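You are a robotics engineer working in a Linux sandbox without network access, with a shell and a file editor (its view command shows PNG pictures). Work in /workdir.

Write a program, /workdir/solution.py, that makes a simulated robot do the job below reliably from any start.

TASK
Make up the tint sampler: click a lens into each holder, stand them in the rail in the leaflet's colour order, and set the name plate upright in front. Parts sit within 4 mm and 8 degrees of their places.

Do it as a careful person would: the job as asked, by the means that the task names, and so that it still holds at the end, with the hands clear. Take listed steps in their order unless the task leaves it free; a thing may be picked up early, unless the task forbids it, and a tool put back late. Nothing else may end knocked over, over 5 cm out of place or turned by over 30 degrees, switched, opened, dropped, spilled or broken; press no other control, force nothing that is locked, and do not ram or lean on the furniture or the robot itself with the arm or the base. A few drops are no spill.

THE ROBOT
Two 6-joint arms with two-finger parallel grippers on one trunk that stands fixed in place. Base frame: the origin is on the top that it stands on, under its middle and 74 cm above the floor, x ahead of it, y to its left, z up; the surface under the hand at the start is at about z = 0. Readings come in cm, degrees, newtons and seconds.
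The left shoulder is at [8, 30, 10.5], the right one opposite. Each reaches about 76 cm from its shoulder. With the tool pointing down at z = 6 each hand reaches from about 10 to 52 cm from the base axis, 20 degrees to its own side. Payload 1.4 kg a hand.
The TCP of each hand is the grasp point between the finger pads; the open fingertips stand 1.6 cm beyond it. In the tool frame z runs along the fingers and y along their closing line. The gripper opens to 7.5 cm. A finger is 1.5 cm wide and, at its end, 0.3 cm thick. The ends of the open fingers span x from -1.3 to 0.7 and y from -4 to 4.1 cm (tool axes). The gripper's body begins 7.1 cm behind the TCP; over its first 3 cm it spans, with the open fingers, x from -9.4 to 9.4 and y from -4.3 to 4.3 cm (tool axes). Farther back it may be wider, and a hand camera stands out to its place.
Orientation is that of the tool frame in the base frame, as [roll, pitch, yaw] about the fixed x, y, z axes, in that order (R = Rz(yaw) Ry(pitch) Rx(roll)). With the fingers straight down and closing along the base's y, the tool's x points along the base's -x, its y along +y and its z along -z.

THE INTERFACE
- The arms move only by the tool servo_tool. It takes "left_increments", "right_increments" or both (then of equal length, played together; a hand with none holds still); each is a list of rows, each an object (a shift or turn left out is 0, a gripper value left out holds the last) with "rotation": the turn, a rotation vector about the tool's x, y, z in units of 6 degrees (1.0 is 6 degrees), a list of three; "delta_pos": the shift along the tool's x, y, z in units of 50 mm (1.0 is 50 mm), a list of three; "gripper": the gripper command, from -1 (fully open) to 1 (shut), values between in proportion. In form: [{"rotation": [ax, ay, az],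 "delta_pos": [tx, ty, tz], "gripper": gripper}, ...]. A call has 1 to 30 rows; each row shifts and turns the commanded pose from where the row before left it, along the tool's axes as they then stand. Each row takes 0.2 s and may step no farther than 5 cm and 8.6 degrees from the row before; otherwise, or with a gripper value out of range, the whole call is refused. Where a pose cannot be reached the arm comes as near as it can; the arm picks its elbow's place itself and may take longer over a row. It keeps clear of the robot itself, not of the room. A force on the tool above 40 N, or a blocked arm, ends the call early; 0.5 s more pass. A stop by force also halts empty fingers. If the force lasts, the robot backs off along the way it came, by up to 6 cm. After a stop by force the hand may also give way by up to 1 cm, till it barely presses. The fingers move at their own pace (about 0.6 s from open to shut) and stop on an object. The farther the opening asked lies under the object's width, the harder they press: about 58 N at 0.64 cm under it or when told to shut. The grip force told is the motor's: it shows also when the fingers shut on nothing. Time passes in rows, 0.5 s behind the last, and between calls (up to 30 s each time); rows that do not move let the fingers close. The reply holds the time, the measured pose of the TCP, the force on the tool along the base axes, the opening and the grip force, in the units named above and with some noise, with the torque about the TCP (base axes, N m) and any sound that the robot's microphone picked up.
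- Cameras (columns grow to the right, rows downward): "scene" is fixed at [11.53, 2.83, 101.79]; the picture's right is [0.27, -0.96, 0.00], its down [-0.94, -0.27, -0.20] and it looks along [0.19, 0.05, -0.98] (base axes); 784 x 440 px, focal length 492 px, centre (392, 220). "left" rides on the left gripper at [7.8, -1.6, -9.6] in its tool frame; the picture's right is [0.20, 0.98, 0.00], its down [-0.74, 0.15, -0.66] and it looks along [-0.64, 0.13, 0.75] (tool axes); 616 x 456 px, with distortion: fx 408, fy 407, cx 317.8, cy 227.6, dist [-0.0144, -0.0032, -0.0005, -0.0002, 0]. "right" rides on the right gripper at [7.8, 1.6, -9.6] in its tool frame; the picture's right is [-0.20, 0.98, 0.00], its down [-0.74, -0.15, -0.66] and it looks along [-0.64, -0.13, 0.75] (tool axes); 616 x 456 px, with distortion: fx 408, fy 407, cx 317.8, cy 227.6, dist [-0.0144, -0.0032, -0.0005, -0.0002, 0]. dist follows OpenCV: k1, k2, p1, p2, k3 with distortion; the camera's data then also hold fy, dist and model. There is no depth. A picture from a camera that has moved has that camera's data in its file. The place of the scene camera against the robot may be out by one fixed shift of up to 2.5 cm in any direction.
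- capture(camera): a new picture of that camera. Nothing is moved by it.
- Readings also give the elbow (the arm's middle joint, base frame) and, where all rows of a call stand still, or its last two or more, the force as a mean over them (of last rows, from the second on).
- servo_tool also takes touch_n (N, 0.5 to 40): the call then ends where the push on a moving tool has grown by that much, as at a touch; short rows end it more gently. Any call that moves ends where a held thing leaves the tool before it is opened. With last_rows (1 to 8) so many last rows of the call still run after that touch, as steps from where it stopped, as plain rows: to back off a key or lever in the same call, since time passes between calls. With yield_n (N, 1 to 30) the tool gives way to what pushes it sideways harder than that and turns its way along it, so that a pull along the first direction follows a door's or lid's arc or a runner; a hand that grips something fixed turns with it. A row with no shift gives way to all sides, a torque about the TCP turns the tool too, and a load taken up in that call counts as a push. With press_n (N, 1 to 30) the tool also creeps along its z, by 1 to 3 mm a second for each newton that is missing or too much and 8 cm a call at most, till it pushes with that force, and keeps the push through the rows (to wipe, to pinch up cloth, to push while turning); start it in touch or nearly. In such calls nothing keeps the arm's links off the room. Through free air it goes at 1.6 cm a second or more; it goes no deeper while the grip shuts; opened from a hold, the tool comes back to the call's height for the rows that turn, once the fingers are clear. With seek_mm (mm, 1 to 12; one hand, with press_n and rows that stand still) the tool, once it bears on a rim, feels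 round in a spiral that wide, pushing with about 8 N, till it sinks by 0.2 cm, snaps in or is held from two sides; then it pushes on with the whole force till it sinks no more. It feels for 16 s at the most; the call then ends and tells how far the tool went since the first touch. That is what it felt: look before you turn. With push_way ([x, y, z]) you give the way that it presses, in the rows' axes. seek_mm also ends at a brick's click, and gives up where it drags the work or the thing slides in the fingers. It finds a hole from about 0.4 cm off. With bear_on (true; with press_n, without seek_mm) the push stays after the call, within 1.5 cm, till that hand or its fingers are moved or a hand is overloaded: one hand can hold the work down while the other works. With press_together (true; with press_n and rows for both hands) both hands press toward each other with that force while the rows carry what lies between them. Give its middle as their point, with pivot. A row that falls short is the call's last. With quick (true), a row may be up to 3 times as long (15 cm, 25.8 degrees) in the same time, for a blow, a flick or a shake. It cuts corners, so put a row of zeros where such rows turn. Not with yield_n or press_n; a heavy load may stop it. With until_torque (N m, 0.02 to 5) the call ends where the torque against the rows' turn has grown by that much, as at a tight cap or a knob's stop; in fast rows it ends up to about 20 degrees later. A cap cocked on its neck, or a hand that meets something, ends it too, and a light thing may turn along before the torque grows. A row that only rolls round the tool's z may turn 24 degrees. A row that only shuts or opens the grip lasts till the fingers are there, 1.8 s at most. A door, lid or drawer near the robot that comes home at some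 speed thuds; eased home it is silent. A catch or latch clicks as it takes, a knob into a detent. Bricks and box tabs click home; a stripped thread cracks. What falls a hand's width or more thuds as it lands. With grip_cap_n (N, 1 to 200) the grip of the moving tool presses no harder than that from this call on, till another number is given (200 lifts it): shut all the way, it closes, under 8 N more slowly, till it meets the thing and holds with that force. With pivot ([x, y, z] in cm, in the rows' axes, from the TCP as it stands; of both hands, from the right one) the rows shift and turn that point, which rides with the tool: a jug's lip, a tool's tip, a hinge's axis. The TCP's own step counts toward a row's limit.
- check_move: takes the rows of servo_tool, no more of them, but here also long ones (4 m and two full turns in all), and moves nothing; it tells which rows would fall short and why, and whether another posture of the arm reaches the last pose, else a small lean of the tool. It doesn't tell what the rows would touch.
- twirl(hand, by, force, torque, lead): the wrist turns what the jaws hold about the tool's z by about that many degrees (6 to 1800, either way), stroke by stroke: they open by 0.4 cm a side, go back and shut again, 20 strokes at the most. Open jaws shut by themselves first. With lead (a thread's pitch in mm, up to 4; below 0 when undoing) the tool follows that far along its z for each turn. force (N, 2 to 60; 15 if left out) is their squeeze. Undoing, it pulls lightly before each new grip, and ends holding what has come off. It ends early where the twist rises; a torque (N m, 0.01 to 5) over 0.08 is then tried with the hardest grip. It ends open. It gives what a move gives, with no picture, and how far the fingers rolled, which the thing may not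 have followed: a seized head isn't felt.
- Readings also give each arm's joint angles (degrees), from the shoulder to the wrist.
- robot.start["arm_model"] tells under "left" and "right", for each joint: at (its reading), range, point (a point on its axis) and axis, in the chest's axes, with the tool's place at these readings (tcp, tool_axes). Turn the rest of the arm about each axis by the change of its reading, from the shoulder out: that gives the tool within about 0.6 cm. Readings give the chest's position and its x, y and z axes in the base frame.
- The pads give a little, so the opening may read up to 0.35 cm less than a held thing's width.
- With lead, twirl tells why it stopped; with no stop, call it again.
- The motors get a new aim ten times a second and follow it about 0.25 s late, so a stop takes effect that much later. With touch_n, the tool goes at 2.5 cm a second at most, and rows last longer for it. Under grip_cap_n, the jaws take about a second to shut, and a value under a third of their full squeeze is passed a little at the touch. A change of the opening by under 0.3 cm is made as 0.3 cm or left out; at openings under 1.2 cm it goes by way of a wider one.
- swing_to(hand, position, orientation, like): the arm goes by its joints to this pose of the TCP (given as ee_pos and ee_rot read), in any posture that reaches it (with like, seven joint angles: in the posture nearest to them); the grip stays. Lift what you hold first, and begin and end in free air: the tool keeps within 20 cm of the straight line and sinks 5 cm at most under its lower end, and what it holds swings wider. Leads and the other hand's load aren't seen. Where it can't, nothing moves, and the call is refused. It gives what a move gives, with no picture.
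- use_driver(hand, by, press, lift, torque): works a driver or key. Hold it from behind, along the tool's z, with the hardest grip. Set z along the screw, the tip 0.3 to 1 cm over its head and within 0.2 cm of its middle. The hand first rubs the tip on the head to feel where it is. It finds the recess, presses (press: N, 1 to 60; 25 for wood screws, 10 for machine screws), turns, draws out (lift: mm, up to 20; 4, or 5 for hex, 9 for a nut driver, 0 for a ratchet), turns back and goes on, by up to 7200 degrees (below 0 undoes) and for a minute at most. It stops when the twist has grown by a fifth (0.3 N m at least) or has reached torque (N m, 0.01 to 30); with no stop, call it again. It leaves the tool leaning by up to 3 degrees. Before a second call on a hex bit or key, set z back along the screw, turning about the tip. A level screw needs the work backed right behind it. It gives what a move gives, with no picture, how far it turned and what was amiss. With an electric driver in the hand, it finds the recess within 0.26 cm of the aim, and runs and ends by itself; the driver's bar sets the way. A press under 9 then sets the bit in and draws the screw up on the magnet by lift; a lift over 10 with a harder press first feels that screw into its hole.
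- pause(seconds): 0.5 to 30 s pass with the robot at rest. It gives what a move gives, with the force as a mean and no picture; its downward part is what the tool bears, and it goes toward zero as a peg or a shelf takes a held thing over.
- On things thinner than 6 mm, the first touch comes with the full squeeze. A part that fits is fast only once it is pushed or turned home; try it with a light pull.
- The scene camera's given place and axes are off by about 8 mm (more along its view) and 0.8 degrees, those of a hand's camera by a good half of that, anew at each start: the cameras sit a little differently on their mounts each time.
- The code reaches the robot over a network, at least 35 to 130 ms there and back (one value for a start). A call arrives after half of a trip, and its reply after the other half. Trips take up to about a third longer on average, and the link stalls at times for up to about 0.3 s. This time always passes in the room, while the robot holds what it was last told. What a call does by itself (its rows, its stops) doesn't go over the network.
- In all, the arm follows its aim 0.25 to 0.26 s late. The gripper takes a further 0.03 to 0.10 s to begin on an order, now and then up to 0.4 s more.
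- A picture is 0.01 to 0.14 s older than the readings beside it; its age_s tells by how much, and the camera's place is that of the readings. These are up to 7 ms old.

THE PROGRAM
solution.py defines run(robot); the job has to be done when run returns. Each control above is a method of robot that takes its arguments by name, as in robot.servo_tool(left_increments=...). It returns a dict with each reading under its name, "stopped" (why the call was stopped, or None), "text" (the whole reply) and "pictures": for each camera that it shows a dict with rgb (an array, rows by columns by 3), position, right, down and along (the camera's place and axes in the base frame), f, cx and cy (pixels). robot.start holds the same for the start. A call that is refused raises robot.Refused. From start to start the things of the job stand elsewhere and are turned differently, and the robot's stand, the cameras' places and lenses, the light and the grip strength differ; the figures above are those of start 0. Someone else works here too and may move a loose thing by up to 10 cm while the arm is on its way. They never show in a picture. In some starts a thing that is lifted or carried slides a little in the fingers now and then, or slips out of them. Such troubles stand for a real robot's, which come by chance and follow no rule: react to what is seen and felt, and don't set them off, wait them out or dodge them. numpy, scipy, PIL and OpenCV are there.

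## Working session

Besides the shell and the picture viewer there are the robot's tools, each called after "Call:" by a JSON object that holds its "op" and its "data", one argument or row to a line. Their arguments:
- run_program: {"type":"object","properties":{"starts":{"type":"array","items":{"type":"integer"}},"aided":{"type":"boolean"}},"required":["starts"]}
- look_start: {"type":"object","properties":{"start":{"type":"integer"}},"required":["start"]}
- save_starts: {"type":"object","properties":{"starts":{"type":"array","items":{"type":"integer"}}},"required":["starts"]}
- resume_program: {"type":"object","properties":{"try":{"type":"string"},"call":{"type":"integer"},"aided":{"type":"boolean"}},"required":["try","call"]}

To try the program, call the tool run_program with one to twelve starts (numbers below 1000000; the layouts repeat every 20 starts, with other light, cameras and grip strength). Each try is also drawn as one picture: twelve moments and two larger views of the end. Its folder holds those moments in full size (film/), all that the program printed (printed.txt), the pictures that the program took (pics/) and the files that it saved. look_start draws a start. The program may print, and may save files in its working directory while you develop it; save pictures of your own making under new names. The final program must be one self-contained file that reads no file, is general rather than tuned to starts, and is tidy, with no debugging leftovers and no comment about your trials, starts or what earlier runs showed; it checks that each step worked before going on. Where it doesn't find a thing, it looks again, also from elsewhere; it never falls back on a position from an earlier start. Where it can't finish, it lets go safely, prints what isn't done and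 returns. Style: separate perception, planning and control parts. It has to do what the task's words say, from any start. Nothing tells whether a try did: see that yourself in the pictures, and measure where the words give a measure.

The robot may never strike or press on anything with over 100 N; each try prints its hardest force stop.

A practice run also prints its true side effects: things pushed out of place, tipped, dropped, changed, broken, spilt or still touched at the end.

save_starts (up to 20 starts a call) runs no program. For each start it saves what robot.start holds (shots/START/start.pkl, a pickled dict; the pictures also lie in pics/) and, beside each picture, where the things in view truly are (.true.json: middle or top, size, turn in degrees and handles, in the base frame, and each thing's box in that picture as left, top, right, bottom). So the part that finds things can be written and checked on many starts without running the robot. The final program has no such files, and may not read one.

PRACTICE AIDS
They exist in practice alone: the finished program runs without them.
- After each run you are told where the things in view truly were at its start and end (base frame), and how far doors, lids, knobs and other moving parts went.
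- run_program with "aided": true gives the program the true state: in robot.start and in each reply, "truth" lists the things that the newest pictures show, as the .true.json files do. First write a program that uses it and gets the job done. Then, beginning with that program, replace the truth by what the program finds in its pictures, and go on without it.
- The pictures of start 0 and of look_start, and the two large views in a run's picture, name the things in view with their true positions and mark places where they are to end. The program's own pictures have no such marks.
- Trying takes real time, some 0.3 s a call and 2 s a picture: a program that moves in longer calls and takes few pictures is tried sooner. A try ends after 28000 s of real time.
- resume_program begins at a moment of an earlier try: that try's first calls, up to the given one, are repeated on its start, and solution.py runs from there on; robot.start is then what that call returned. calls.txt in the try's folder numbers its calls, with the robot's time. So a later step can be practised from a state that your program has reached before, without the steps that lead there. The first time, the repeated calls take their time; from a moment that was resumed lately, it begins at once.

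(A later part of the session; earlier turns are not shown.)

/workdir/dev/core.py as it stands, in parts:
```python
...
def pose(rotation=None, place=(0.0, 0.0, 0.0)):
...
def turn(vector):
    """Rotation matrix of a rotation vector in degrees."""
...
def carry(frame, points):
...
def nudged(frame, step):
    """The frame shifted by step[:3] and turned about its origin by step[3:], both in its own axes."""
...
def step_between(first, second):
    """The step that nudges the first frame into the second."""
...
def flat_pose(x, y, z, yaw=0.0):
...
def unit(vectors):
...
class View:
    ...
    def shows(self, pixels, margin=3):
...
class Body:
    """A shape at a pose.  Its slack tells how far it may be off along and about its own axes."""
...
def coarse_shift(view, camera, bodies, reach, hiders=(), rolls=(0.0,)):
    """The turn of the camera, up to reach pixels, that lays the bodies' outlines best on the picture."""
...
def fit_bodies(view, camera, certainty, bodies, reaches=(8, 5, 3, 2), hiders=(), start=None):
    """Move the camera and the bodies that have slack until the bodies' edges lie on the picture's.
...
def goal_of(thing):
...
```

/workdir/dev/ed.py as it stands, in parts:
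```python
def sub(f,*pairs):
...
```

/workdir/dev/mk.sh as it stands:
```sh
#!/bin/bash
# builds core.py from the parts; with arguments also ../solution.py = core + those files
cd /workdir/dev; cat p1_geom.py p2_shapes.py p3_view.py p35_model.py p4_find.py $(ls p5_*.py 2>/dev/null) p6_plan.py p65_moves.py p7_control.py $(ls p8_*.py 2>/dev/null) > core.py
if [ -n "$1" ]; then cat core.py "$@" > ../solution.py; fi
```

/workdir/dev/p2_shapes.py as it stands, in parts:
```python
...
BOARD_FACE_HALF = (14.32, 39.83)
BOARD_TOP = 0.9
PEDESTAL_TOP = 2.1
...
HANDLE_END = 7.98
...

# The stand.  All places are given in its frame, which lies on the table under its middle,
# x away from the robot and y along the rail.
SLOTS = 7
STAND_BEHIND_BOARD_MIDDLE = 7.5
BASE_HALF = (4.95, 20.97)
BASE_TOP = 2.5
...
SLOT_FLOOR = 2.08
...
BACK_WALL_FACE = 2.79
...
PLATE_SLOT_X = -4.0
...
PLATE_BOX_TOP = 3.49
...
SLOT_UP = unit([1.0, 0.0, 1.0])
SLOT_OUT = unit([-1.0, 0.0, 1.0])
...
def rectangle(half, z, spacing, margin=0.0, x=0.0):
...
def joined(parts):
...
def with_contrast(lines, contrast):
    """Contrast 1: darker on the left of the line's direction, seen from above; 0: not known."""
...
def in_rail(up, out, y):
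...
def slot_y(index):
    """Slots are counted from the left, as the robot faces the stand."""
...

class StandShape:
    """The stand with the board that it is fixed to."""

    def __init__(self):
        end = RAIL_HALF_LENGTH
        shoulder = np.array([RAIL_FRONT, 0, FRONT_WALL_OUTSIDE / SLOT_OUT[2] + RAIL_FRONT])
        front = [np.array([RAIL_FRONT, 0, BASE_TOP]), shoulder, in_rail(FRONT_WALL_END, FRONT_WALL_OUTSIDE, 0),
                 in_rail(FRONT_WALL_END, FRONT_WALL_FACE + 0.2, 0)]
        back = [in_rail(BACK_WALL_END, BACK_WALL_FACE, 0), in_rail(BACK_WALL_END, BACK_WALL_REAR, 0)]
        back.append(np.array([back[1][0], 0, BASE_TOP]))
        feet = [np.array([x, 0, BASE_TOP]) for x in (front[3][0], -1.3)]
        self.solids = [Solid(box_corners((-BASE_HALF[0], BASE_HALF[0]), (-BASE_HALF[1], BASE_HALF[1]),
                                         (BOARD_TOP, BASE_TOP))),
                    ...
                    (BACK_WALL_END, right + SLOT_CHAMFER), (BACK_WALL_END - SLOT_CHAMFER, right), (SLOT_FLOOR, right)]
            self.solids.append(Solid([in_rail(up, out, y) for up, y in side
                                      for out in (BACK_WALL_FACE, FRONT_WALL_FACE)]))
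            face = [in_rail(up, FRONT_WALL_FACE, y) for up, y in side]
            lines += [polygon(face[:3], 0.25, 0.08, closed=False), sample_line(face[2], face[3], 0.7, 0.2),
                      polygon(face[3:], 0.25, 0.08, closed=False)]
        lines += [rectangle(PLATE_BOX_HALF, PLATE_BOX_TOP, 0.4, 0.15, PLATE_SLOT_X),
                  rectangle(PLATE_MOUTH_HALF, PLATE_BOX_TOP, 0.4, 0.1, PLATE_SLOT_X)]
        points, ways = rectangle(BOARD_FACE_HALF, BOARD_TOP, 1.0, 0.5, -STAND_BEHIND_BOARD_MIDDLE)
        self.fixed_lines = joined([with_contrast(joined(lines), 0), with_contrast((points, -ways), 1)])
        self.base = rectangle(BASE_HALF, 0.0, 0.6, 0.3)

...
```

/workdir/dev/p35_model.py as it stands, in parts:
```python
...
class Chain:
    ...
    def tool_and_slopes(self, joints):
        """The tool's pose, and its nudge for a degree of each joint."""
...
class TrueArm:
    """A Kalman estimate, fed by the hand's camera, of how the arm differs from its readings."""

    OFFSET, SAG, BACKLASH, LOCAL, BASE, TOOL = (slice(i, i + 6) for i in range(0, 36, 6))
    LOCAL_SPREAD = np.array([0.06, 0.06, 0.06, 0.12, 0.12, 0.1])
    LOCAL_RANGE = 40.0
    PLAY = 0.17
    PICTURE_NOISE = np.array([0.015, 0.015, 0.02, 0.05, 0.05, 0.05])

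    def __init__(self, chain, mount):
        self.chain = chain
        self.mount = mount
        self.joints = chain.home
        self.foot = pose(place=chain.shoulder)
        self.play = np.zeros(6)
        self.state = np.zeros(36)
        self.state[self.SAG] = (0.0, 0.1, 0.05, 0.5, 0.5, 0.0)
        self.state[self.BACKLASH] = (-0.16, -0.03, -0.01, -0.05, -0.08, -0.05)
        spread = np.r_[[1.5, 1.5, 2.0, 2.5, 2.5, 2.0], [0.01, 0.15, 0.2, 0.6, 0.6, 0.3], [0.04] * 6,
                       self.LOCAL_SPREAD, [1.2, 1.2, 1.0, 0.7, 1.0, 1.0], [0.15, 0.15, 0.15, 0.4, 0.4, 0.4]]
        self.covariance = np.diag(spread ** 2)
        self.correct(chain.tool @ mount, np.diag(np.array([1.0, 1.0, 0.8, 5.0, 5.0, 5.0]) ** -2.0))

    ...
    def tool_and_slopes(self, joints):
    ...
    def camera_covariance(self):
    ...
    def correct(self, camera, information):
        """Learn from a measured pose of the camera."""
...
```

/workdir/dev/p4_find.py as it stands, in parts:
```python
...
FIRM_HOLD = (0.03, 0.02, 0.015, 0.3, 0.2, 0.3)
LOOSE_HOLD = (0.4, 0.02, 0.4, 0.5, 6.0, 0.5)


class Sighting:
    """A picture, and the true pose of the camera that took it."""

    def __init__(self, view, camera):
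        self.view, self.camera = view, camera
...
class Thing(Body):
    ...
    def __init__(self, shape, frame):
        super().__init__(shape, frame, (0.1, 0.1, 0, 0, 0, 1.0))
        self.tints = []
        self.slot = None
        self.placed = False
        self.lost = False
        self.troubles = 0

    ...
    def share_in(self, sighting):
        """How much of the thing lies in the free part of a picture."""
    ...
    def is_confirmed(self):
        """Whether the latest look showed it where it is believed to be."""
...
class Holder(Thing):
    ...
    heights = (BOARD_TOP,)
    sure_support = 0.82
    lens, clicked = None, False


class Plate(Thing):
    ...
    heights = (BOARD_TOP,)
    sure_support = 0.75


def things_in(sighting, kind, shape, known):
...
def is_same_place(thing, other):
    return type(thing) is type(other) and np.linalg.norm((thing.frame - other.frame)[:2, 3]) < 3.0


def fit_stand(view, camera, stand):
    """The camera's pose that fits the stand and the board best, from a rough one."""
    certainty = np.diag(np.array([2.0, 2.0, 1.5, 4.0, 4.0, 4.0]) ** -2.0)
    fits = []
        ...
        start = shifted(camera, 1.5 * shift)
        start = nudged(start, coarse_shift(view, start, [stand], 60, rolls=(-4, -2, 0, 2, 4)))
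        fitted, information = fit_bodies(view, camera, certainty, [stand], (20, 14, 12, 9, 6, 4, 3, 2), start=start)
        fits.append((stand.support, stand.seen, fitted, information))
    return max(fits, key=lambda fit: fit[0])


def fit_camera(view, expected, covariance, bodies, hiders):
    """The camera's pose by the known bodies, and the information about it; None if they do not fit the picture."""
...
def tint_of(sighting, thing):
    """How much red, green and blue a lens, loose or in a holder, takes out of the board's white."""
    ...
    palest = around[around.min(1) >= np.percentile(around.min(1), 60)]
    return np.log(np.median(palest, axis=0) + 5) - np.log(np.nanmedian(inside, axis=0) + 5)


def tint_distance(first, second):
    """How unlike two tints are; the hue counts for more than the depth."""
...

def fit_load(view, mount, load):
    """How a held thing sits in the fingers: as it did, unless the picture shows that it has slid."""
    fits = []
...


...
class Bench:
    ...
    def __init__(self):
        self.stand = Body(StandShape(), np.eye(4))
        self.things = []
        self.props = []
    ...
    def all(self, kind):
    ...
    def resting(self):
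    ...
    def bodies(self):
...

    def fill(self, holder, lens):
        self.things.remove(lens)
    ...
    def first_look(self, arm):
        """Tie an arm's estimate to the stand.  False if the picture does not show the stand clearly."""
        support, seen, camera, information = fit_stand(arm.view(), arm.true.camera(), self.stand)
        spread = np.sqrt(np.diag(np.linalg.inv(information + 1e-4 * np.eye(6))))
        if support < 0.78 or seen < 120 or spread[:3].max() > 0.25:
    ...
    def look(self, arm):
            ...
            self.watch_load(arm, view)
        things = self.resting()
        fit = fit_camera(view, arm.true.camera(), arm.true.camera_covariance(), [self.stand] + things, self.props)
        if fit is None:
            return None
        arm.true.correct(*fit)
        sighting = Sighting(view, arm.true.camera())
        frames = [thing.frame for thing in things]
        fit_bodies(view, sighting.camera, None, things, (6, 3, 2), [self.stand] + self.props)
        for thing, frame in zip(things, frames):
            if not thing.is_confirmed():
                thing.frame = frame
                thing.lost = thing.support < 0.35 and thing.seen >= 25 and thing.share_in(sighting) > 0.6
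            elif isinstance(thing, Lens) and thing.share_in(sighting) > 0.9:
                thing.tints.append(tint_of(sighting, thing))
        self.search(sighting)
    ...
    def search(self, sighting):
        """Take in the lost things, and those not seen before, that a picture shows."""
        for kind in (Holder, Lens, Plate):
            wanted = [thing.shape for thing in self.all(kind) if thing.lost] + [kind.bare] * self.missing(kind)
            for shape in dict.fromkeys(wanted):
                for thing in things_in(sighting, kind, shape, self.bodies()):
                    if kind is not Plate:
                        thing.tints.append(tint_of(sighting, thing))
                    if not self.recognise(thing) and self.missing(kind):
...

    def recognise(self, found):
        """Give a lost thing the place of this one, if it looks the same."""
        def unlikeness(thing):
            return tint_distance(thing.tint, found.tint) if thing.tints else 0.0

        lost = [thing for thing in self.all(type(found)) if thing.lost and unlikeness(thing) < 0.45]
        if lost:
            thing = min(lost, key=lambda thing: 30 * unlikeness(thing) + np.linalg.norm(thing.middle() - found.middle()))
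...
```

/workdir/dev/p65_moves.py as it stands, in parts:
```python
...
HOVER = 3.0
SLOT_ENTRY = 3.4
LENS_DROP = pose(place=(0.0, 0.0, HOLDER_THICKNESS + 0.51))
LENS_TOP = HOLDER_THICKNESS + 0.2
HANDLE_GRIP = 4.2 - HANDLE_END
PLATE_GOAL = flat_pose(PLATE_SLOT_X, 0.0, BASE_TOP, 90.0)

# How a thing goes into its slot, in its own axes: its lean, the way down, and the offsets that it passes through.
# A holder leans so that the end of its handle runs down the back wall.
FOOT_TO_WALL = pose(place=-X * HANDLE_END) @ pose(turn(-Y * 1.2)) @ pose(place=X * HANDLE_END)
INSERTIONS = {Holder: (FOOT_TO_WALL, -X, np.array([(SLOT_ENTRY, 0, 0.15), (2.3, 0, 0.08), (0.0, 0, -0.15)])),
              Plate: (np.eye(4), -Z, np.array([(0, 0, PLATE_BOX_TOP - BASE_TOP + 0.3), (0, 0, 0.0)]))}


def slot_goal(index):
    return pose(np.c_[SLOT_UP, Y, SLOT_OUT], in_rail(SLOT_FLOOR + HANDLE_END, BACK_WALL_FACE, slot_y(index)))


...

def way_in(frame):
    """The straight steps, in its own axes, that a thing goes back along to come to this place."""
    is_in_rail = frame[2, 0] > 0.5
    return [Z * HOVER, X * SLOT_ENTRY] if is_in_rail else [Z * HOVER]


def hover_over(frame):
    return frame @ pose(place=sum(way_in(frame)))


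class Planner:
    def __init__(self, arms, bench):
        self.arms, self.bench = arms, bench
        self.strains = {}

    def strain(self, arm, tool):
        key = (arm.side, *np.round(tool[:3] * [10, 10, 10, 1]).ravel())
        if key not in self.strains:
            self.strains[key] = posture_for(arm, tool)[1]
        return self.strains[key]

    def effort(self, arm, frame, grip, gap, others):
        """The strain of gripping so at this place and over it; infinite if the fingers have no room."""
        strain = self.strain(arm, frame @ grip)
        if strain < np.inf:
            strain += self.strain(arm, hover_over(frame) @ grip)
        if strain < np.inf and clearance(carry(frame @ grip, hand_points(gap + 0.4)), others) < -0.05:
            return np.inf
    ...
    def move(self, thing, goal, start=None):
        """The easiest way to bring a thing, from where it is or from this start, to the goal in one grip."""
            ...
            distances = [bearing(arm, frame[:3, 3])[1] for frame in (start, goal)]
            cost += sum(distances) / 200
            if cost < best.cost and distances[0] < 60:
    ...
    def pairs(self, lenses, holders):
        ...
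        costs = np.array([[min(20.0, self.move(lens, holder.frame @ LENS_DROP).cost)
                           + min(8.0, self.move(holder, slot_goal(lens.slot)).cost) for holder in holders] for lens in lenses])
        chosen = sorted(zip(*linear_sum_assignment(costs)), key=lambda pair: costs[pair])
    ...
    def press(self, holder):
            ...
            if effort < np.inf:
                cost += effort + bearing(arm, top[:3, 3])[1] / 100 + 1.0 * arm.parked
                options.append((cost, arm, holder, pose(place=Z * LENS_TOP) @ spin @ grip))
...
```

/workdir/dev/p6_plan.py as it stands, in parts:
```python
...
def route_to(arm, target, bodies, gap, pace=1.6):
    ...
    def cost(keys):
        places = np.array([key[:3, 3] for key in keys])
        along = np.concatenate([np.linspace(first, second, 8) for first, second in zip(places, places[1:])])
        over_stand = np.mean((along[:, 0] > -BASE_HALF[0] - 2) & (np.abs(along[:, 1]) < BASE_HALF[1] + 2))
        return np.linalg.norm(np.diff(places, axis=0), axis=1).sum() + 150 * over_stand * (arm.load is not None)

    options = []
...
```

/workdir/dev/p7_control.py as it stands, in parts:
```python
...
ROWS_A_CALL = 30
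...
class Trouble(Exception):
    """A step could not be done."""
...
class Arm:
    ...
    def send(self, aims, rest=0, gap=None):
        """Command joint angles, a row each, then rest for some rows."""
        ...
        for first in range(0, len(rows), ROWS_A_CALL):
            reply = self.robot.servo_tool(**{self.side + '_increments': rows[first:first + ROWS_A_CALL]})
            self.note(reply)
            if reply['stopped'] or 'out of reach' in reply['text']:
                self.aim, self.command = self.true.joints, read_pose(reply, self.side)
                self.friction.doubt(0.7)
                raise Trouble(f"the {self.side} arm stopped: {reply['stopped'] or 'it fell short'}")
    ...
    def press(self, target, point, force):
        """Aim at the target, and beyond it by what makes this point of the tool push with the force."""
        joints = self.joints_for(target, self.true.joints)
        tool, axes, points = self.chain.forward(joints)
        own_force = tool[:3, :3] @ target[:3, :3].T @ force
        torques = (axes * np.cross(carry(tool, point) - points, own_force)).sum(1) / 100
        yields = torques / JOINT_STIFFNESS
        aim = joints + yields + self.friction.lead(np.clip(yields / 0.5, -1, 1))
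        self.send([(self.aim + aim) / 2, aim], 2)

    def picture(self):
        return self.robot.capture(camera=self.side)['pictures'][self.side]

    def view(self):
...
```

View /workdir/runs/015_start120/film.png

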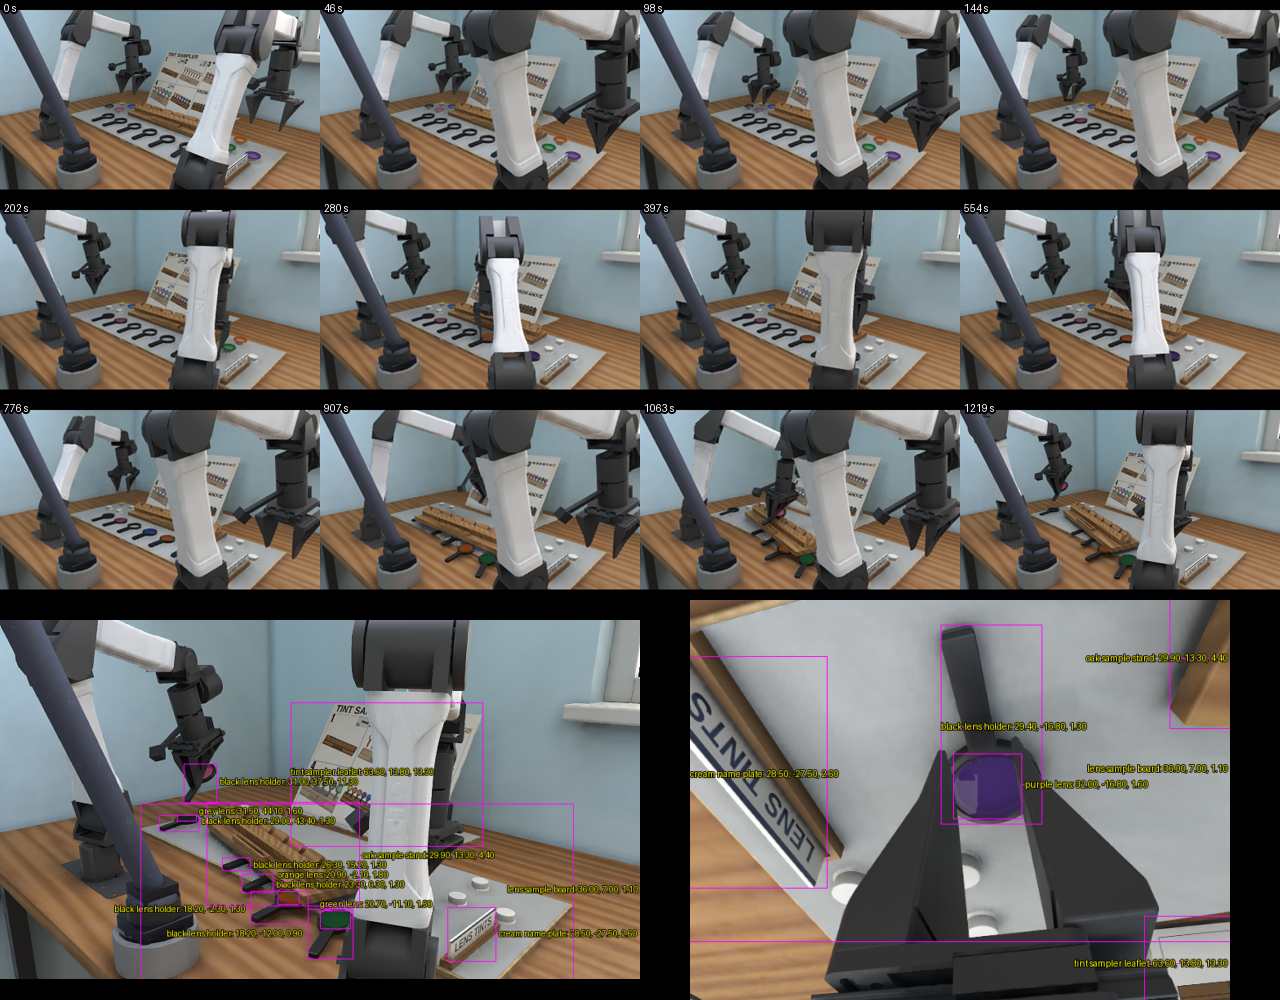

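```bash
cd /workdir/dev; export OMP_NUM_THREADS=1 OPENBLAS_NUM_THREADS=1; python3 cl.py 015_start120 478 491 stand; python3 cl.py 015_start121 1168 1178 stand; cat i1.py | head -40; cat ed.py; cat tr.py
```

```text
478 capture [('mple stand', [43.5, 7.0, 3.5], -90.0, 0)]
479 9 [47.01 13.26 10.12] [172.8  45.1 173.3] F [-0.17 -0.61  0.97] M [0.01 0.03 0.03] 1.3  
480 3 [47.04 13.01  9.69] [173.2  44.7 173.2] F [ 2.1 -0.6  0.7] M [-0.03  0.05 -0.06] 1.3  
481 3 [47.12 13.08  9.97] [173.   45.2 173.4] F [ 0.1  0.5 -0.8] M [-0.03 -0.02 -0.02] 1.3  
482 2 [47.12 13.03  9.99] [173.   45.2 173.1] F [-0.2  0.3 -0.6] M [-0.01  0.01 -0.02] 1.3  
483 capture [('mple stand', [43.5, 7.0, 3.5], -90.0, 0)]
484 7 [46.37 12.93  8.9 ] [173.3  45.2 173.6] F [ 2.55 -1.05  0.43] M [ 0.06  0.05 -0.03] 1.3  
485 10 [44.9  12.89  7.43] [173.6  45.6 173.8] F [ 2.33 -1.21  0.97] M [ 0.05  0.05 -0.05] 1.3  
486 6 [44.54 12.82  7.12] [173.4  44.3 173.2] F [3.21 1.29 5.27] M [-0.05 -0.06  0.01] 1.3  
487 capture [('mple stand', [43.5, 7.0, 3.5], -90.0, 0)]
488 capture [('mple stand', [43.5, 7.0, 3.5], -90.0, 0)]
489 2 [44.54 12.82  7.12] [173.3  44.3 173.2] F [3.31 0.9  5.89] M [ 0.   -0.08 -0.01] 1.3  
490 11 [45.63 13.06  7.71] [172.4  40.  172.3] F [-3.73  1.   -5.62] M [-0.02 -0.18  0.07] 1.3  
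491 9 [43.18 13.06  8.15] [172.   37.8 173. ] F [ 4.06 -2.27 -4.5 ] M [-0.03 -0.2   0.19] 1.3  
1168 2 [ 46.86 -14.51  10.31] [ 179.9   44.  -179.4] F [ 0.  -0.5  0.3] M [-0.04  0.02  0.  ] 1.29  
1169 2 [ 46.89 -14.55  10.31] [ 179.5   44.  -179.9] F [-1.  -0.6 -0.5] M [ 0.03 -0.02  0.  ] 1.29  
1170 2 [ 46.86 -14.56  10.32] [ 180.    44.  -179.3] F [-0.5 -0.9  0.7] M [-0.02  0.02  0.05] 1.29  
1171 capture [('mple stand', [43.5, -3.0, 3.5], -90.0, 0)]
1172 7 [ 46.12 -14.41   9.38] [-179.7   44.  -179.5] F [2.8  1.68 0.32] M [-0.02  0.06 -0.01] 1.29  
1173 11 [ 44.8  -14.38   7.73] [ 179.8   44.5 -179.8] F [3.03 0.75 0.64] M [-0.07  0.01  0.  ] 1.29  
1174 6 [ 44.47 -14.32   7.36] [-179.9   43.2 -179.2] F [ 3.82 -1.12  4.44] M [-0.02 -0.15  0.01] 1.29  
1175 capture [('mple stand', [43.5, -3.0, 3.5], -90.0, 0)]
1176 capture [('mple stand', [43.5, -3.0, 3.5], -90.0, 0)]
1177 2 [ 44.46 -14.32   7.35] [-179.9   43.2 -179.2] F [ 3.84 -1.01  4.94] M [-0.03 -0.17  0.  ] 1.29  
1178 11 [ 45.83 -14.61   8.1 ] [-178.9   39.8 -178. ] F [-3.47 -0.68 -5.44] M [ 0.05 -0.22 -0.02] 1.29  
from core import *
import pc,pickle,dbg,mont,sys,core
np.set_printoptions(precision=2,suppress=True,linewidth=200)
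ims=[]
for d,calls,slot in (('../runs/015_start120',(483,487),2),('../runs/015_start121',(1171,1175),5)):
    F,log=pc.files(d); R={r['call']:r for r in pickle.load(open(d+'/looks.pkl','rb'))}
    for c in calls:
        r=R[c]; v=View(pc.picture(F,log,c)); block_fingers(v,r['mount'],r['gap'])
        for solid in Holder.filled.solids: v.block(carry(inverse(r['mount'])@r['load'],solid.corners))
        st=Body(StandShape(),np.eye(4)); best=[]
        for dx,dp in itertools.product(np.arange(-0.9,0.91,0.15),(-1.5,0,1.5)):
            T=nudged(r['before'],[dx,0,0,0,dp,0])@r['mount']
            cam,info=fit_bodies(v,T,np.diag(np.array([.2,.2,.2,1,1,1])**-2.),[st],(6,4,3,2)); best.append((st.support,st.seen,cam))
        s,n,cam=max(best,key=lambda b:b[0]); T=cam@inverse(r['mount'])
        print(c,round(s,2),n,'tool vs before',step_between(r['before'],T),'holder vs goal',step_between(slot_goal(slot),T@r['load']))
        ims.append(dbg.overlay(core,v,cam,[st,Body(Holder.filled,T@r['load'])],scale=1.25)[250:])
mont.mont(ims,'m1.png',2,False,1)
def sub(f,*pairs):
    s=open(f).read()
    for a,b in pairs:
        assert s.count(a)==1,(f,s.count(a),a); s=s.replace(a,b)
    open(f,'w').write(s)
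import pickle,sys,numpy as np
start,log=pickle.load(open(sys.argv[1]+'/log.pkl','rb')); key=sys.argv[2]; last=None
for i,(n,k,o) in enumerate(log[:int(sys.argv[3]) if len(sys.argv)>3 else None]):
    for t in o.get('truth',[]) if n=='capture' else []:
        if key in t['name']:
            s={a:b for a,b in t.items() if a not in('name','box','size','handles')}
            if s!=last: print(i+1,s); last=s
```

```bash
cd /workdir/dev; mkdir -p bak015; cp p*.py bak015/; cat > e1.py <<'E'
from ed import sub
sub('p2_shapes.py',
('''class StandShape:
    """The stand with the board that it is fixed to."""

    def __init__(self):
''','''def slot_place(index):
    """The pose of a holder that is home in its slot."""
    return pose(np.c_[SLOT_UP, Y, SLOT_OUT], in_rail(SLOT_FLOOR + HANDLE_END, BACK_WALL_FACE, slot_y(index)))


PLATE_PLACE = flat_pose(PLATE_SLOT_X, 0.0, BASE_TOP, 90.0)


class BoardShape:
    """The pale board that everything stands on."""

    solids = ()

    def __init__(self):
        points, ways = rectangle(BOARD_FACE_HALF, BOARD_TOP, 1.0, 0.5, -STAND_BEHIND_BOARD_MIDDLE)
        self.border = with_contrast((points, -ways), 1)

    def edges(self, eye):
        return self.border


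class StandShape:
    """The base, the rail with its slots, and the slot for the plate."""

    def __init__(self):
'''),
('''        points, ways = rectangle(BOARD_FACE_HALF, BOARD_TOP, 1.0, 0.5, -STAND_BEHIND_BOARD_MIDDLE)
        self.fixed_lines = joined([with_contrast(joined(lines), 0), with_contrast((points, -ways), 1)])
''','''        self.fixed_lines = with_contrast(joined(lines), 0)
'''),
('''# The stand.  All places are given in its frame, which lies on the table under its middle,
# x away from the robot and y along the rail.''','''# The stand's frame lies on the table under its middle, x away from the robot and y along the rail.
# All places are given in that frame as it is at the start.'''))
sub('p4_find.py',
('''LOOSE_HOLD = (0.4, 0.02, 0.4, 0.5, 6.0, 0.5)
''','''LOOSE_HOLD = (0.4, 0.02, 0.4, 0.5, 6.0, 0.5)
LYING_SLACK = (0.1, 0.1, 0.0, 0.0, 0.0, 1.0)
STAND_SLACK = (0.05, 0.05, 0.0, 0.0, 0.0, 0.1)
SEATED = np.array([0.3, 0.3, 0.3, 5.0, 5.0, 5.0])
DEEPER_ON_BOARD = 1.4
SAME_TINT = 0.45
'''),
("super().__init__(shape, frame, (0.1, 0.1, 0, 0, 0, 1.0))","super().__init__(shape, frame, LYING_SLACK)"),
('''    sure_support = 0.82
''','''    sure_support = 0.82
    slack_in_slot = (0.15, 0.05, 0.1, 0.0, 1.5, 1.0)
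'''),
('''    sure_support = 0.75
''','''    sure_support = 0.75
    slack_in_slot = (0.1, 0.05, 0.1, 1.5, 1.0, 1.0)
'''),
('''    return type(thing) is type(other) and np.linalg.norm((thing.frame - other.frame)[:2, 3]) < 3.0
''','''    comparable = type(thing) is type(other) or (isinstance(thing, Lens) and isinstance(other, Holder))
    return comparable and np.linalg.norm((thing.frame - other.frame)[:2, 3]) < 3.0
'''),
('''def fit_stand(view, camera, stand):
    """The camera's pose that fits the stand and the board best, from a rough one."""
''','''def fit_landmarks(view, camera, bodies):
    """The camera's pose that fits these bodies best, from a rough one."""
'''),
('''        start = nudged(start, coarse_shift(view, start, [stand], 60, rolls=(-4, -2, 0, 2, 4)))
        fitted, information = fit_bodies(view, camera, certainty, [stand], (20, 14, 12, 9, 6, 4, 3, 2), start=start)
        fits.append((stand.support, stand.seen, fitted, information))
''','''        start = nudged(start, coarse_shift(view, start, bodies, 60, rolls=(-4, -2, 0, 2, 4)))
        fitted, information = fit_bodies(view, camera, certainty, bodies, (20, 14, 12, 9, 6, 4, 3, 2), start=start)
        seen = sum(body.seen for body in bodies)
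        fits.append((sum(body.seen * body.support for body in bodies) / max(seen, 1), seen, fitted, information))
'''),
('''    return np.log(np.median(palest, axis=0) + 5) - np.log(np.nanmedian(inside, axis=0) + 5)
''','''    tint = np.log(np.median(palest, axis=0) + 5) - np.log(np.nanmedian(inside, axis=0) + 5)
    return tint if thing.frame[2, 3] > PEDESTAL_TOP else tint / DEEPER_ON_BOARD
'''),
('''def fit_load(view''','''def tint_mismatch(known, seen):
    """How far a tint is from a known one, which may look a little deeper or paler."""
    depth = np.clip(seen @ known / max(known @ known, 1e-6), 0.75, 1.3)
    return np.linalg.norm(seen - depth * known)


def shows_lens(tint, lens):
    return tint_mismatch(lens.tint, tint) < min(SAME_TINT, np.linalg.norm(tint))


def fit_load(view'''),
('''        self.stand = Body(StandShape(), np.eye(4))
''','''        self.board = Body(BoardShape(), np.eye(4))
        self.stand = Body(StandShape(), np.eye(4), STAND_SLACK)
'''),
('''    def fill(self, holder, lens):''','''    def goal_of(self, thing):
        """Where a thing has to end, or None while it is not ready for that."""
        if isinstance(thing, Plate):
            return self.stand.frame @ PLATE_PLACE
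        is_ready = isinstance(thing, Holder) and thing.clicked
        return self.stand.frame @ slot_place(thing.lens.slot) if is_ready else None

    def is_home(self, thing):
        turns = (0, 180) if isinstance(thing, Plate) else (0,)
        return thing.placed and not thing.lost and any(
            (np.abs(step_between(self.goal_of(thing) @ flat_pose(0, 0, 0, yaw), thing.frame)) < SEATED).all()
            for yaw in turns)

    def fill(self, holder, lens):'''),
('''        support, seen, camera, information = fit_stand(arm.view(), arm.true.camera(), self.stand)
''','''        landmarks = [self.board, Body(self.stand.shape, self.stand.frame)]
        support, seen, camera, information = fit_landmarks(arm.view(), arm.true.camera(), landmarks)
'''),
('''        things = self.resting()
        fit = fit_camera(view, arm.true.camera(), arm.true.camera_covariance(), [self.stand] + things, self.props)
        if fit is None:
            return None
        arm.true.correct(*fit)
        sighting = Sighting(view, arm.true.camera())
        frames = [thing.frame for thing in things]
        fit_bodies(view, sighting.camera, None, things, (6, 3, 2), [self.stand] + self.props)
        for thing, frame in zip(things, frames):
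            if not thing.is_confirmed():
''','''        things = self.resting()
        loose = [self.stand] + things
        fit = fit_camera(view, arm.true.camera(), arm.true.camera_covariance(), [self.board] + loose, self.props)
        if fit is None:
            return None
        arm.true.correct(*fit)
        sighting = Sighting(view, arm.true.camera())
        frames = [body.frame for body in loose]
        fit_bodies(view, sighting.camera, None, loose, (6, 3, 2), self.props)
        if self.stand.seen < 60 or self.stand.support < 0.6:
            self.stand.frame = frames[0]
        for thing, frame in zip(things, frames[1:]):
            if not thing.is_confirmed():
'''),
('''        """Take in the lost things, and those not seen before, that a picture shows."""
        for kind in''','''        """Take in the lost things, and those not seen before, that a picture shows."""
        for thing in [thing for thing in self.things if thing.lost]:
            if isinstance(thing, Lens):
                self.search_holders(sighting, thing)
            elif self.goal_of(thing) is not None:
                self.search_slot(sighting, thing)
        for kind in'''),
('''    def recognise(self, found):''','''    def search_holders(self, sighting, lens):
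        """A lens that has slipped may have fallen into a ring."""
        for holder in self.all(Holder):
            if holder.lens is None and holder.is_confirmed() and holder.share_in(sighting) > 0.9 \\
                    and shows_lens(tint_of(sighting, holder), lens):
                return self.fill(holder, lens)

    def search_slot(self, sighting, thing):
        """A holder or plate that has slipped may have fallen into its slot."""
        trial = Body(thing.shape, self.goal_of(thing), 3 * np.array(thing.slack_in_slot))
        fit_bodies(sighting.view, sighting.camera, None, [trial], (12, 8, 5, 3, 2), self.bodies())
        if trial.seen >= 40 and trial.support > 0.7:
            self.seat(thing, trial.frame)
            thing.seen, thing.support = trial.seen, trial.support

    @staticmethod
    def seat(thing, frame):
        thing.frame, thing.slack = frame, np.array(thing.slack_in_slot)
        thing.placed, thing.lost = True, False

    def recognise(self, found):'''),
('''            return tint_distance(thing.tint, found.tint) if thing.tints else 0.0

        lost = [thing for thing in self.all(type(found)) if thing.lost and unlikeness(thing) < 0.45]
''','''            return tint_mismatch(thing.tint, found.tint) if thing.tints else 0.0

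        lost = [thing for thing in self.all(type(found)) if thing.lost and unlikeness(thing) < SAME_TINT]
'''),
)
sub('p35_model.py',
('''    PLAY = 0.17
''','''    PLAY = 0.17
    GIVE = np.array([0.0, 0.1, 0.05, 0.5, 0.5, 0.0])  # degrees a N m
'''),
("(0.0, 0.1, 0.05, 0.5, 0.5, 0.0)","self.GIVE"))
sub('p7_control.py',
('''        """Aim at the target, and beyond it by what makes this point of the tool push with the force."""
''','''        """Aim at the target, and beyond it by what makes this point of the tool push with the force.

        Returns how far the point stays short of its place, with the arm's bending allowed for.
        """
'''),
('''        self.send([(self.aim + aim) / 2, aim], 2)
''','''        self.send([(self.aim + aim) / 2, aim], 2)
        bent = self.true.tool_and_slopes(self.true.joints - TrueArm.GIVE * torques)[0]
        return (carry(target, point) - carry(bent, point)) @ unit(force)
'''),
('''            reply = self.robot.servo_tool(**{self.side + '_increments': rows[first:first + ROWS_A_CALL]})
''','''            try:
                reply = self.robot.servo_tool(**{self.side + '_increments': rows[first:first + ROWS_A_CALL]})
            except self.robot.Refused as refusal:
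                raise Trouble(f'a move of the {self.side} arm was refused: {refusal}') from refusal
'''),
)
sub('p6_plan.py',
('''        along = np.concatenate([np.linspace(first, second, 8) for first, second in zip(places, places[1:])])
        over_stand = np.mean((along[:, 0] > -BASE_HALF[0] - 2) & (np.abs(along[:, 1]) < BASE_HALF[1] + 2))
        return np.linalg.norm(np.diff(places, axis=0), axis=1).sum() + 150 * over_stand * (arm.load is not None)
''','''        along = np.concatenate([np.linspace(first, second, 12) for first, second in zip(places, places[1:])])
        over_stand = (along[1:, 0] > -BASE_HALF[0] - 2) & (np.abs(along[1:, 1]) < BASE_HALF[1] + 2)
        return np.linalg.norm(np.diff(along, axis=0), axis=1) @ (1 + 3 * over_stand * (arm.load is not None))
'''))
sub('p65_moves.py',
('''SLOT_ENTRY = 3.4
''',''),
('''PLATE_GOAL = flat_pose(PLATE_SLOT_X, 0.0, BASE_TOP, 90.0)
''',''),
('''# How a thing goes into its slot, in its own axes: its lean, the way down, and the offsets that it passes through.
# A holder leans so that the end of its handle runs down the back wall.
FOOT_TO_WALL = pose(place=-X * HANDLE_END) @ pose(turn(-Y * 1.2)) @ pose(place=X * HANDLE_END)
INSERTIONS = {Holder: (FOOT_TO_WALL, -X, np.array([(SLOT_ENTRY, 0, 0.15), (2.3, 0, 0.08), (0.0, 0, -0.15)])),
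              Plate: (np.eye(4), -Z, np.array([(0, 0, PLATE_BOX_TOP - BASE_TOP + 0.3), (0, 0, 0.0)]))}


def slot_goal(index):
    return pose(np.c_[SLOT_UP, Y, SLOT_OUT], in_rail(SLOT_FLOOR + HANDLE_END, BACK_WALL_FACE, slot_y(index)))
''','''# How a thing goes into its slot, in its own axes: its lean, the way down, and the offsets that it passes through
# before, at and after the entry.  A holder leans so that the end of its handle runs down the back wall.
Insertion = namedtuple('Insertion', 'lean down approach entry onward')
FOOT_TO_WALL = pose(place=-X * HANDLE_END) @ pose(turn(-Y * 1.2)) @ pose(place=X * HANDLE_END)
INSERTIONS = {Holder: Insertion(FOOT_TO_WALL, -X, np.array([(3.6, 0, 1.8), (3.5, 0, 0.3)]), np.array([3.4, 0, 0.2]),
                                np.array([(2.0, 0, 0.0), (0.5, 0, -0.12), (0.0, 0, -0.1)])),
              Plate: Insertion(np.eye(4), -Z, np.array([(0, 0, 1.4)]), np.array([0, 0, 1.3]), np.array([(0, 0, 0.2)]))}
'''),
('''def way_in(frame):
    """The straight steps, in its own axes, that a thing goes back along to come to this place."""
    is_in_rail = frame[2, 0] > 0.5
    return [Z * HOVER, X * SLOT_ENTRY] if is_in_rail else [Z * HOVER]


def hover_over(frame):
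    return frame @ pose(place=sum(way_in(frame)))
''','''def hover_over(frame):
    return frame @ pose(place=Z * HOVER)


def stations_at(frame):
    """The outermost poses that a thing has on its way to this place."""
    is_in_rail = frame[2, 0] > 0.5
    return [frame, hover_over(frame)] + [frame @ pose(place=INSERTIONS[Holder].approach[0])] * int(is_in_rail)
'''),
('''        self.strains = {}
''','''        self.strains = {}
        self.chance = np.random.default_rng(0)

    def whim(self, thing):
        """A chance cost, so that a thing that has given trouble is tried in other ways."""
        return self.chance.uniform(0.0, 0.7 * thing.troubles)
'''),
('''        strain = self.strain(arm, frame @ grip)
        if strain < np.inf:
            strain += self.strain(arm, hover_over(frame) @ grip)
''','''        strain = 0.0
        for station in stations_at(frame):
            if strain < np.inf:
                strain += self.strain(arm, station @ grip)
'''),
("cost += sum(distances) / 200","cost += sum(distances) / 200 + self.whim(thing)"),
("self.move(holder, slot_goal(lens.slot)).cost) for holder in holders] for lens in lenses])",
 "self.move(holder, self.bench.stand.frame @ slot_place(lens.slot)).cost)\n                           for holder in holders] for lens in lenses])"),
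("/ 100 + 1.0 * arm.parked","/ 100 + 1.0 * arm.parked + self.whim(holder)"),
)
E
python3 e1.py && ./mk.sh && echo ok
```

```text
ok
```

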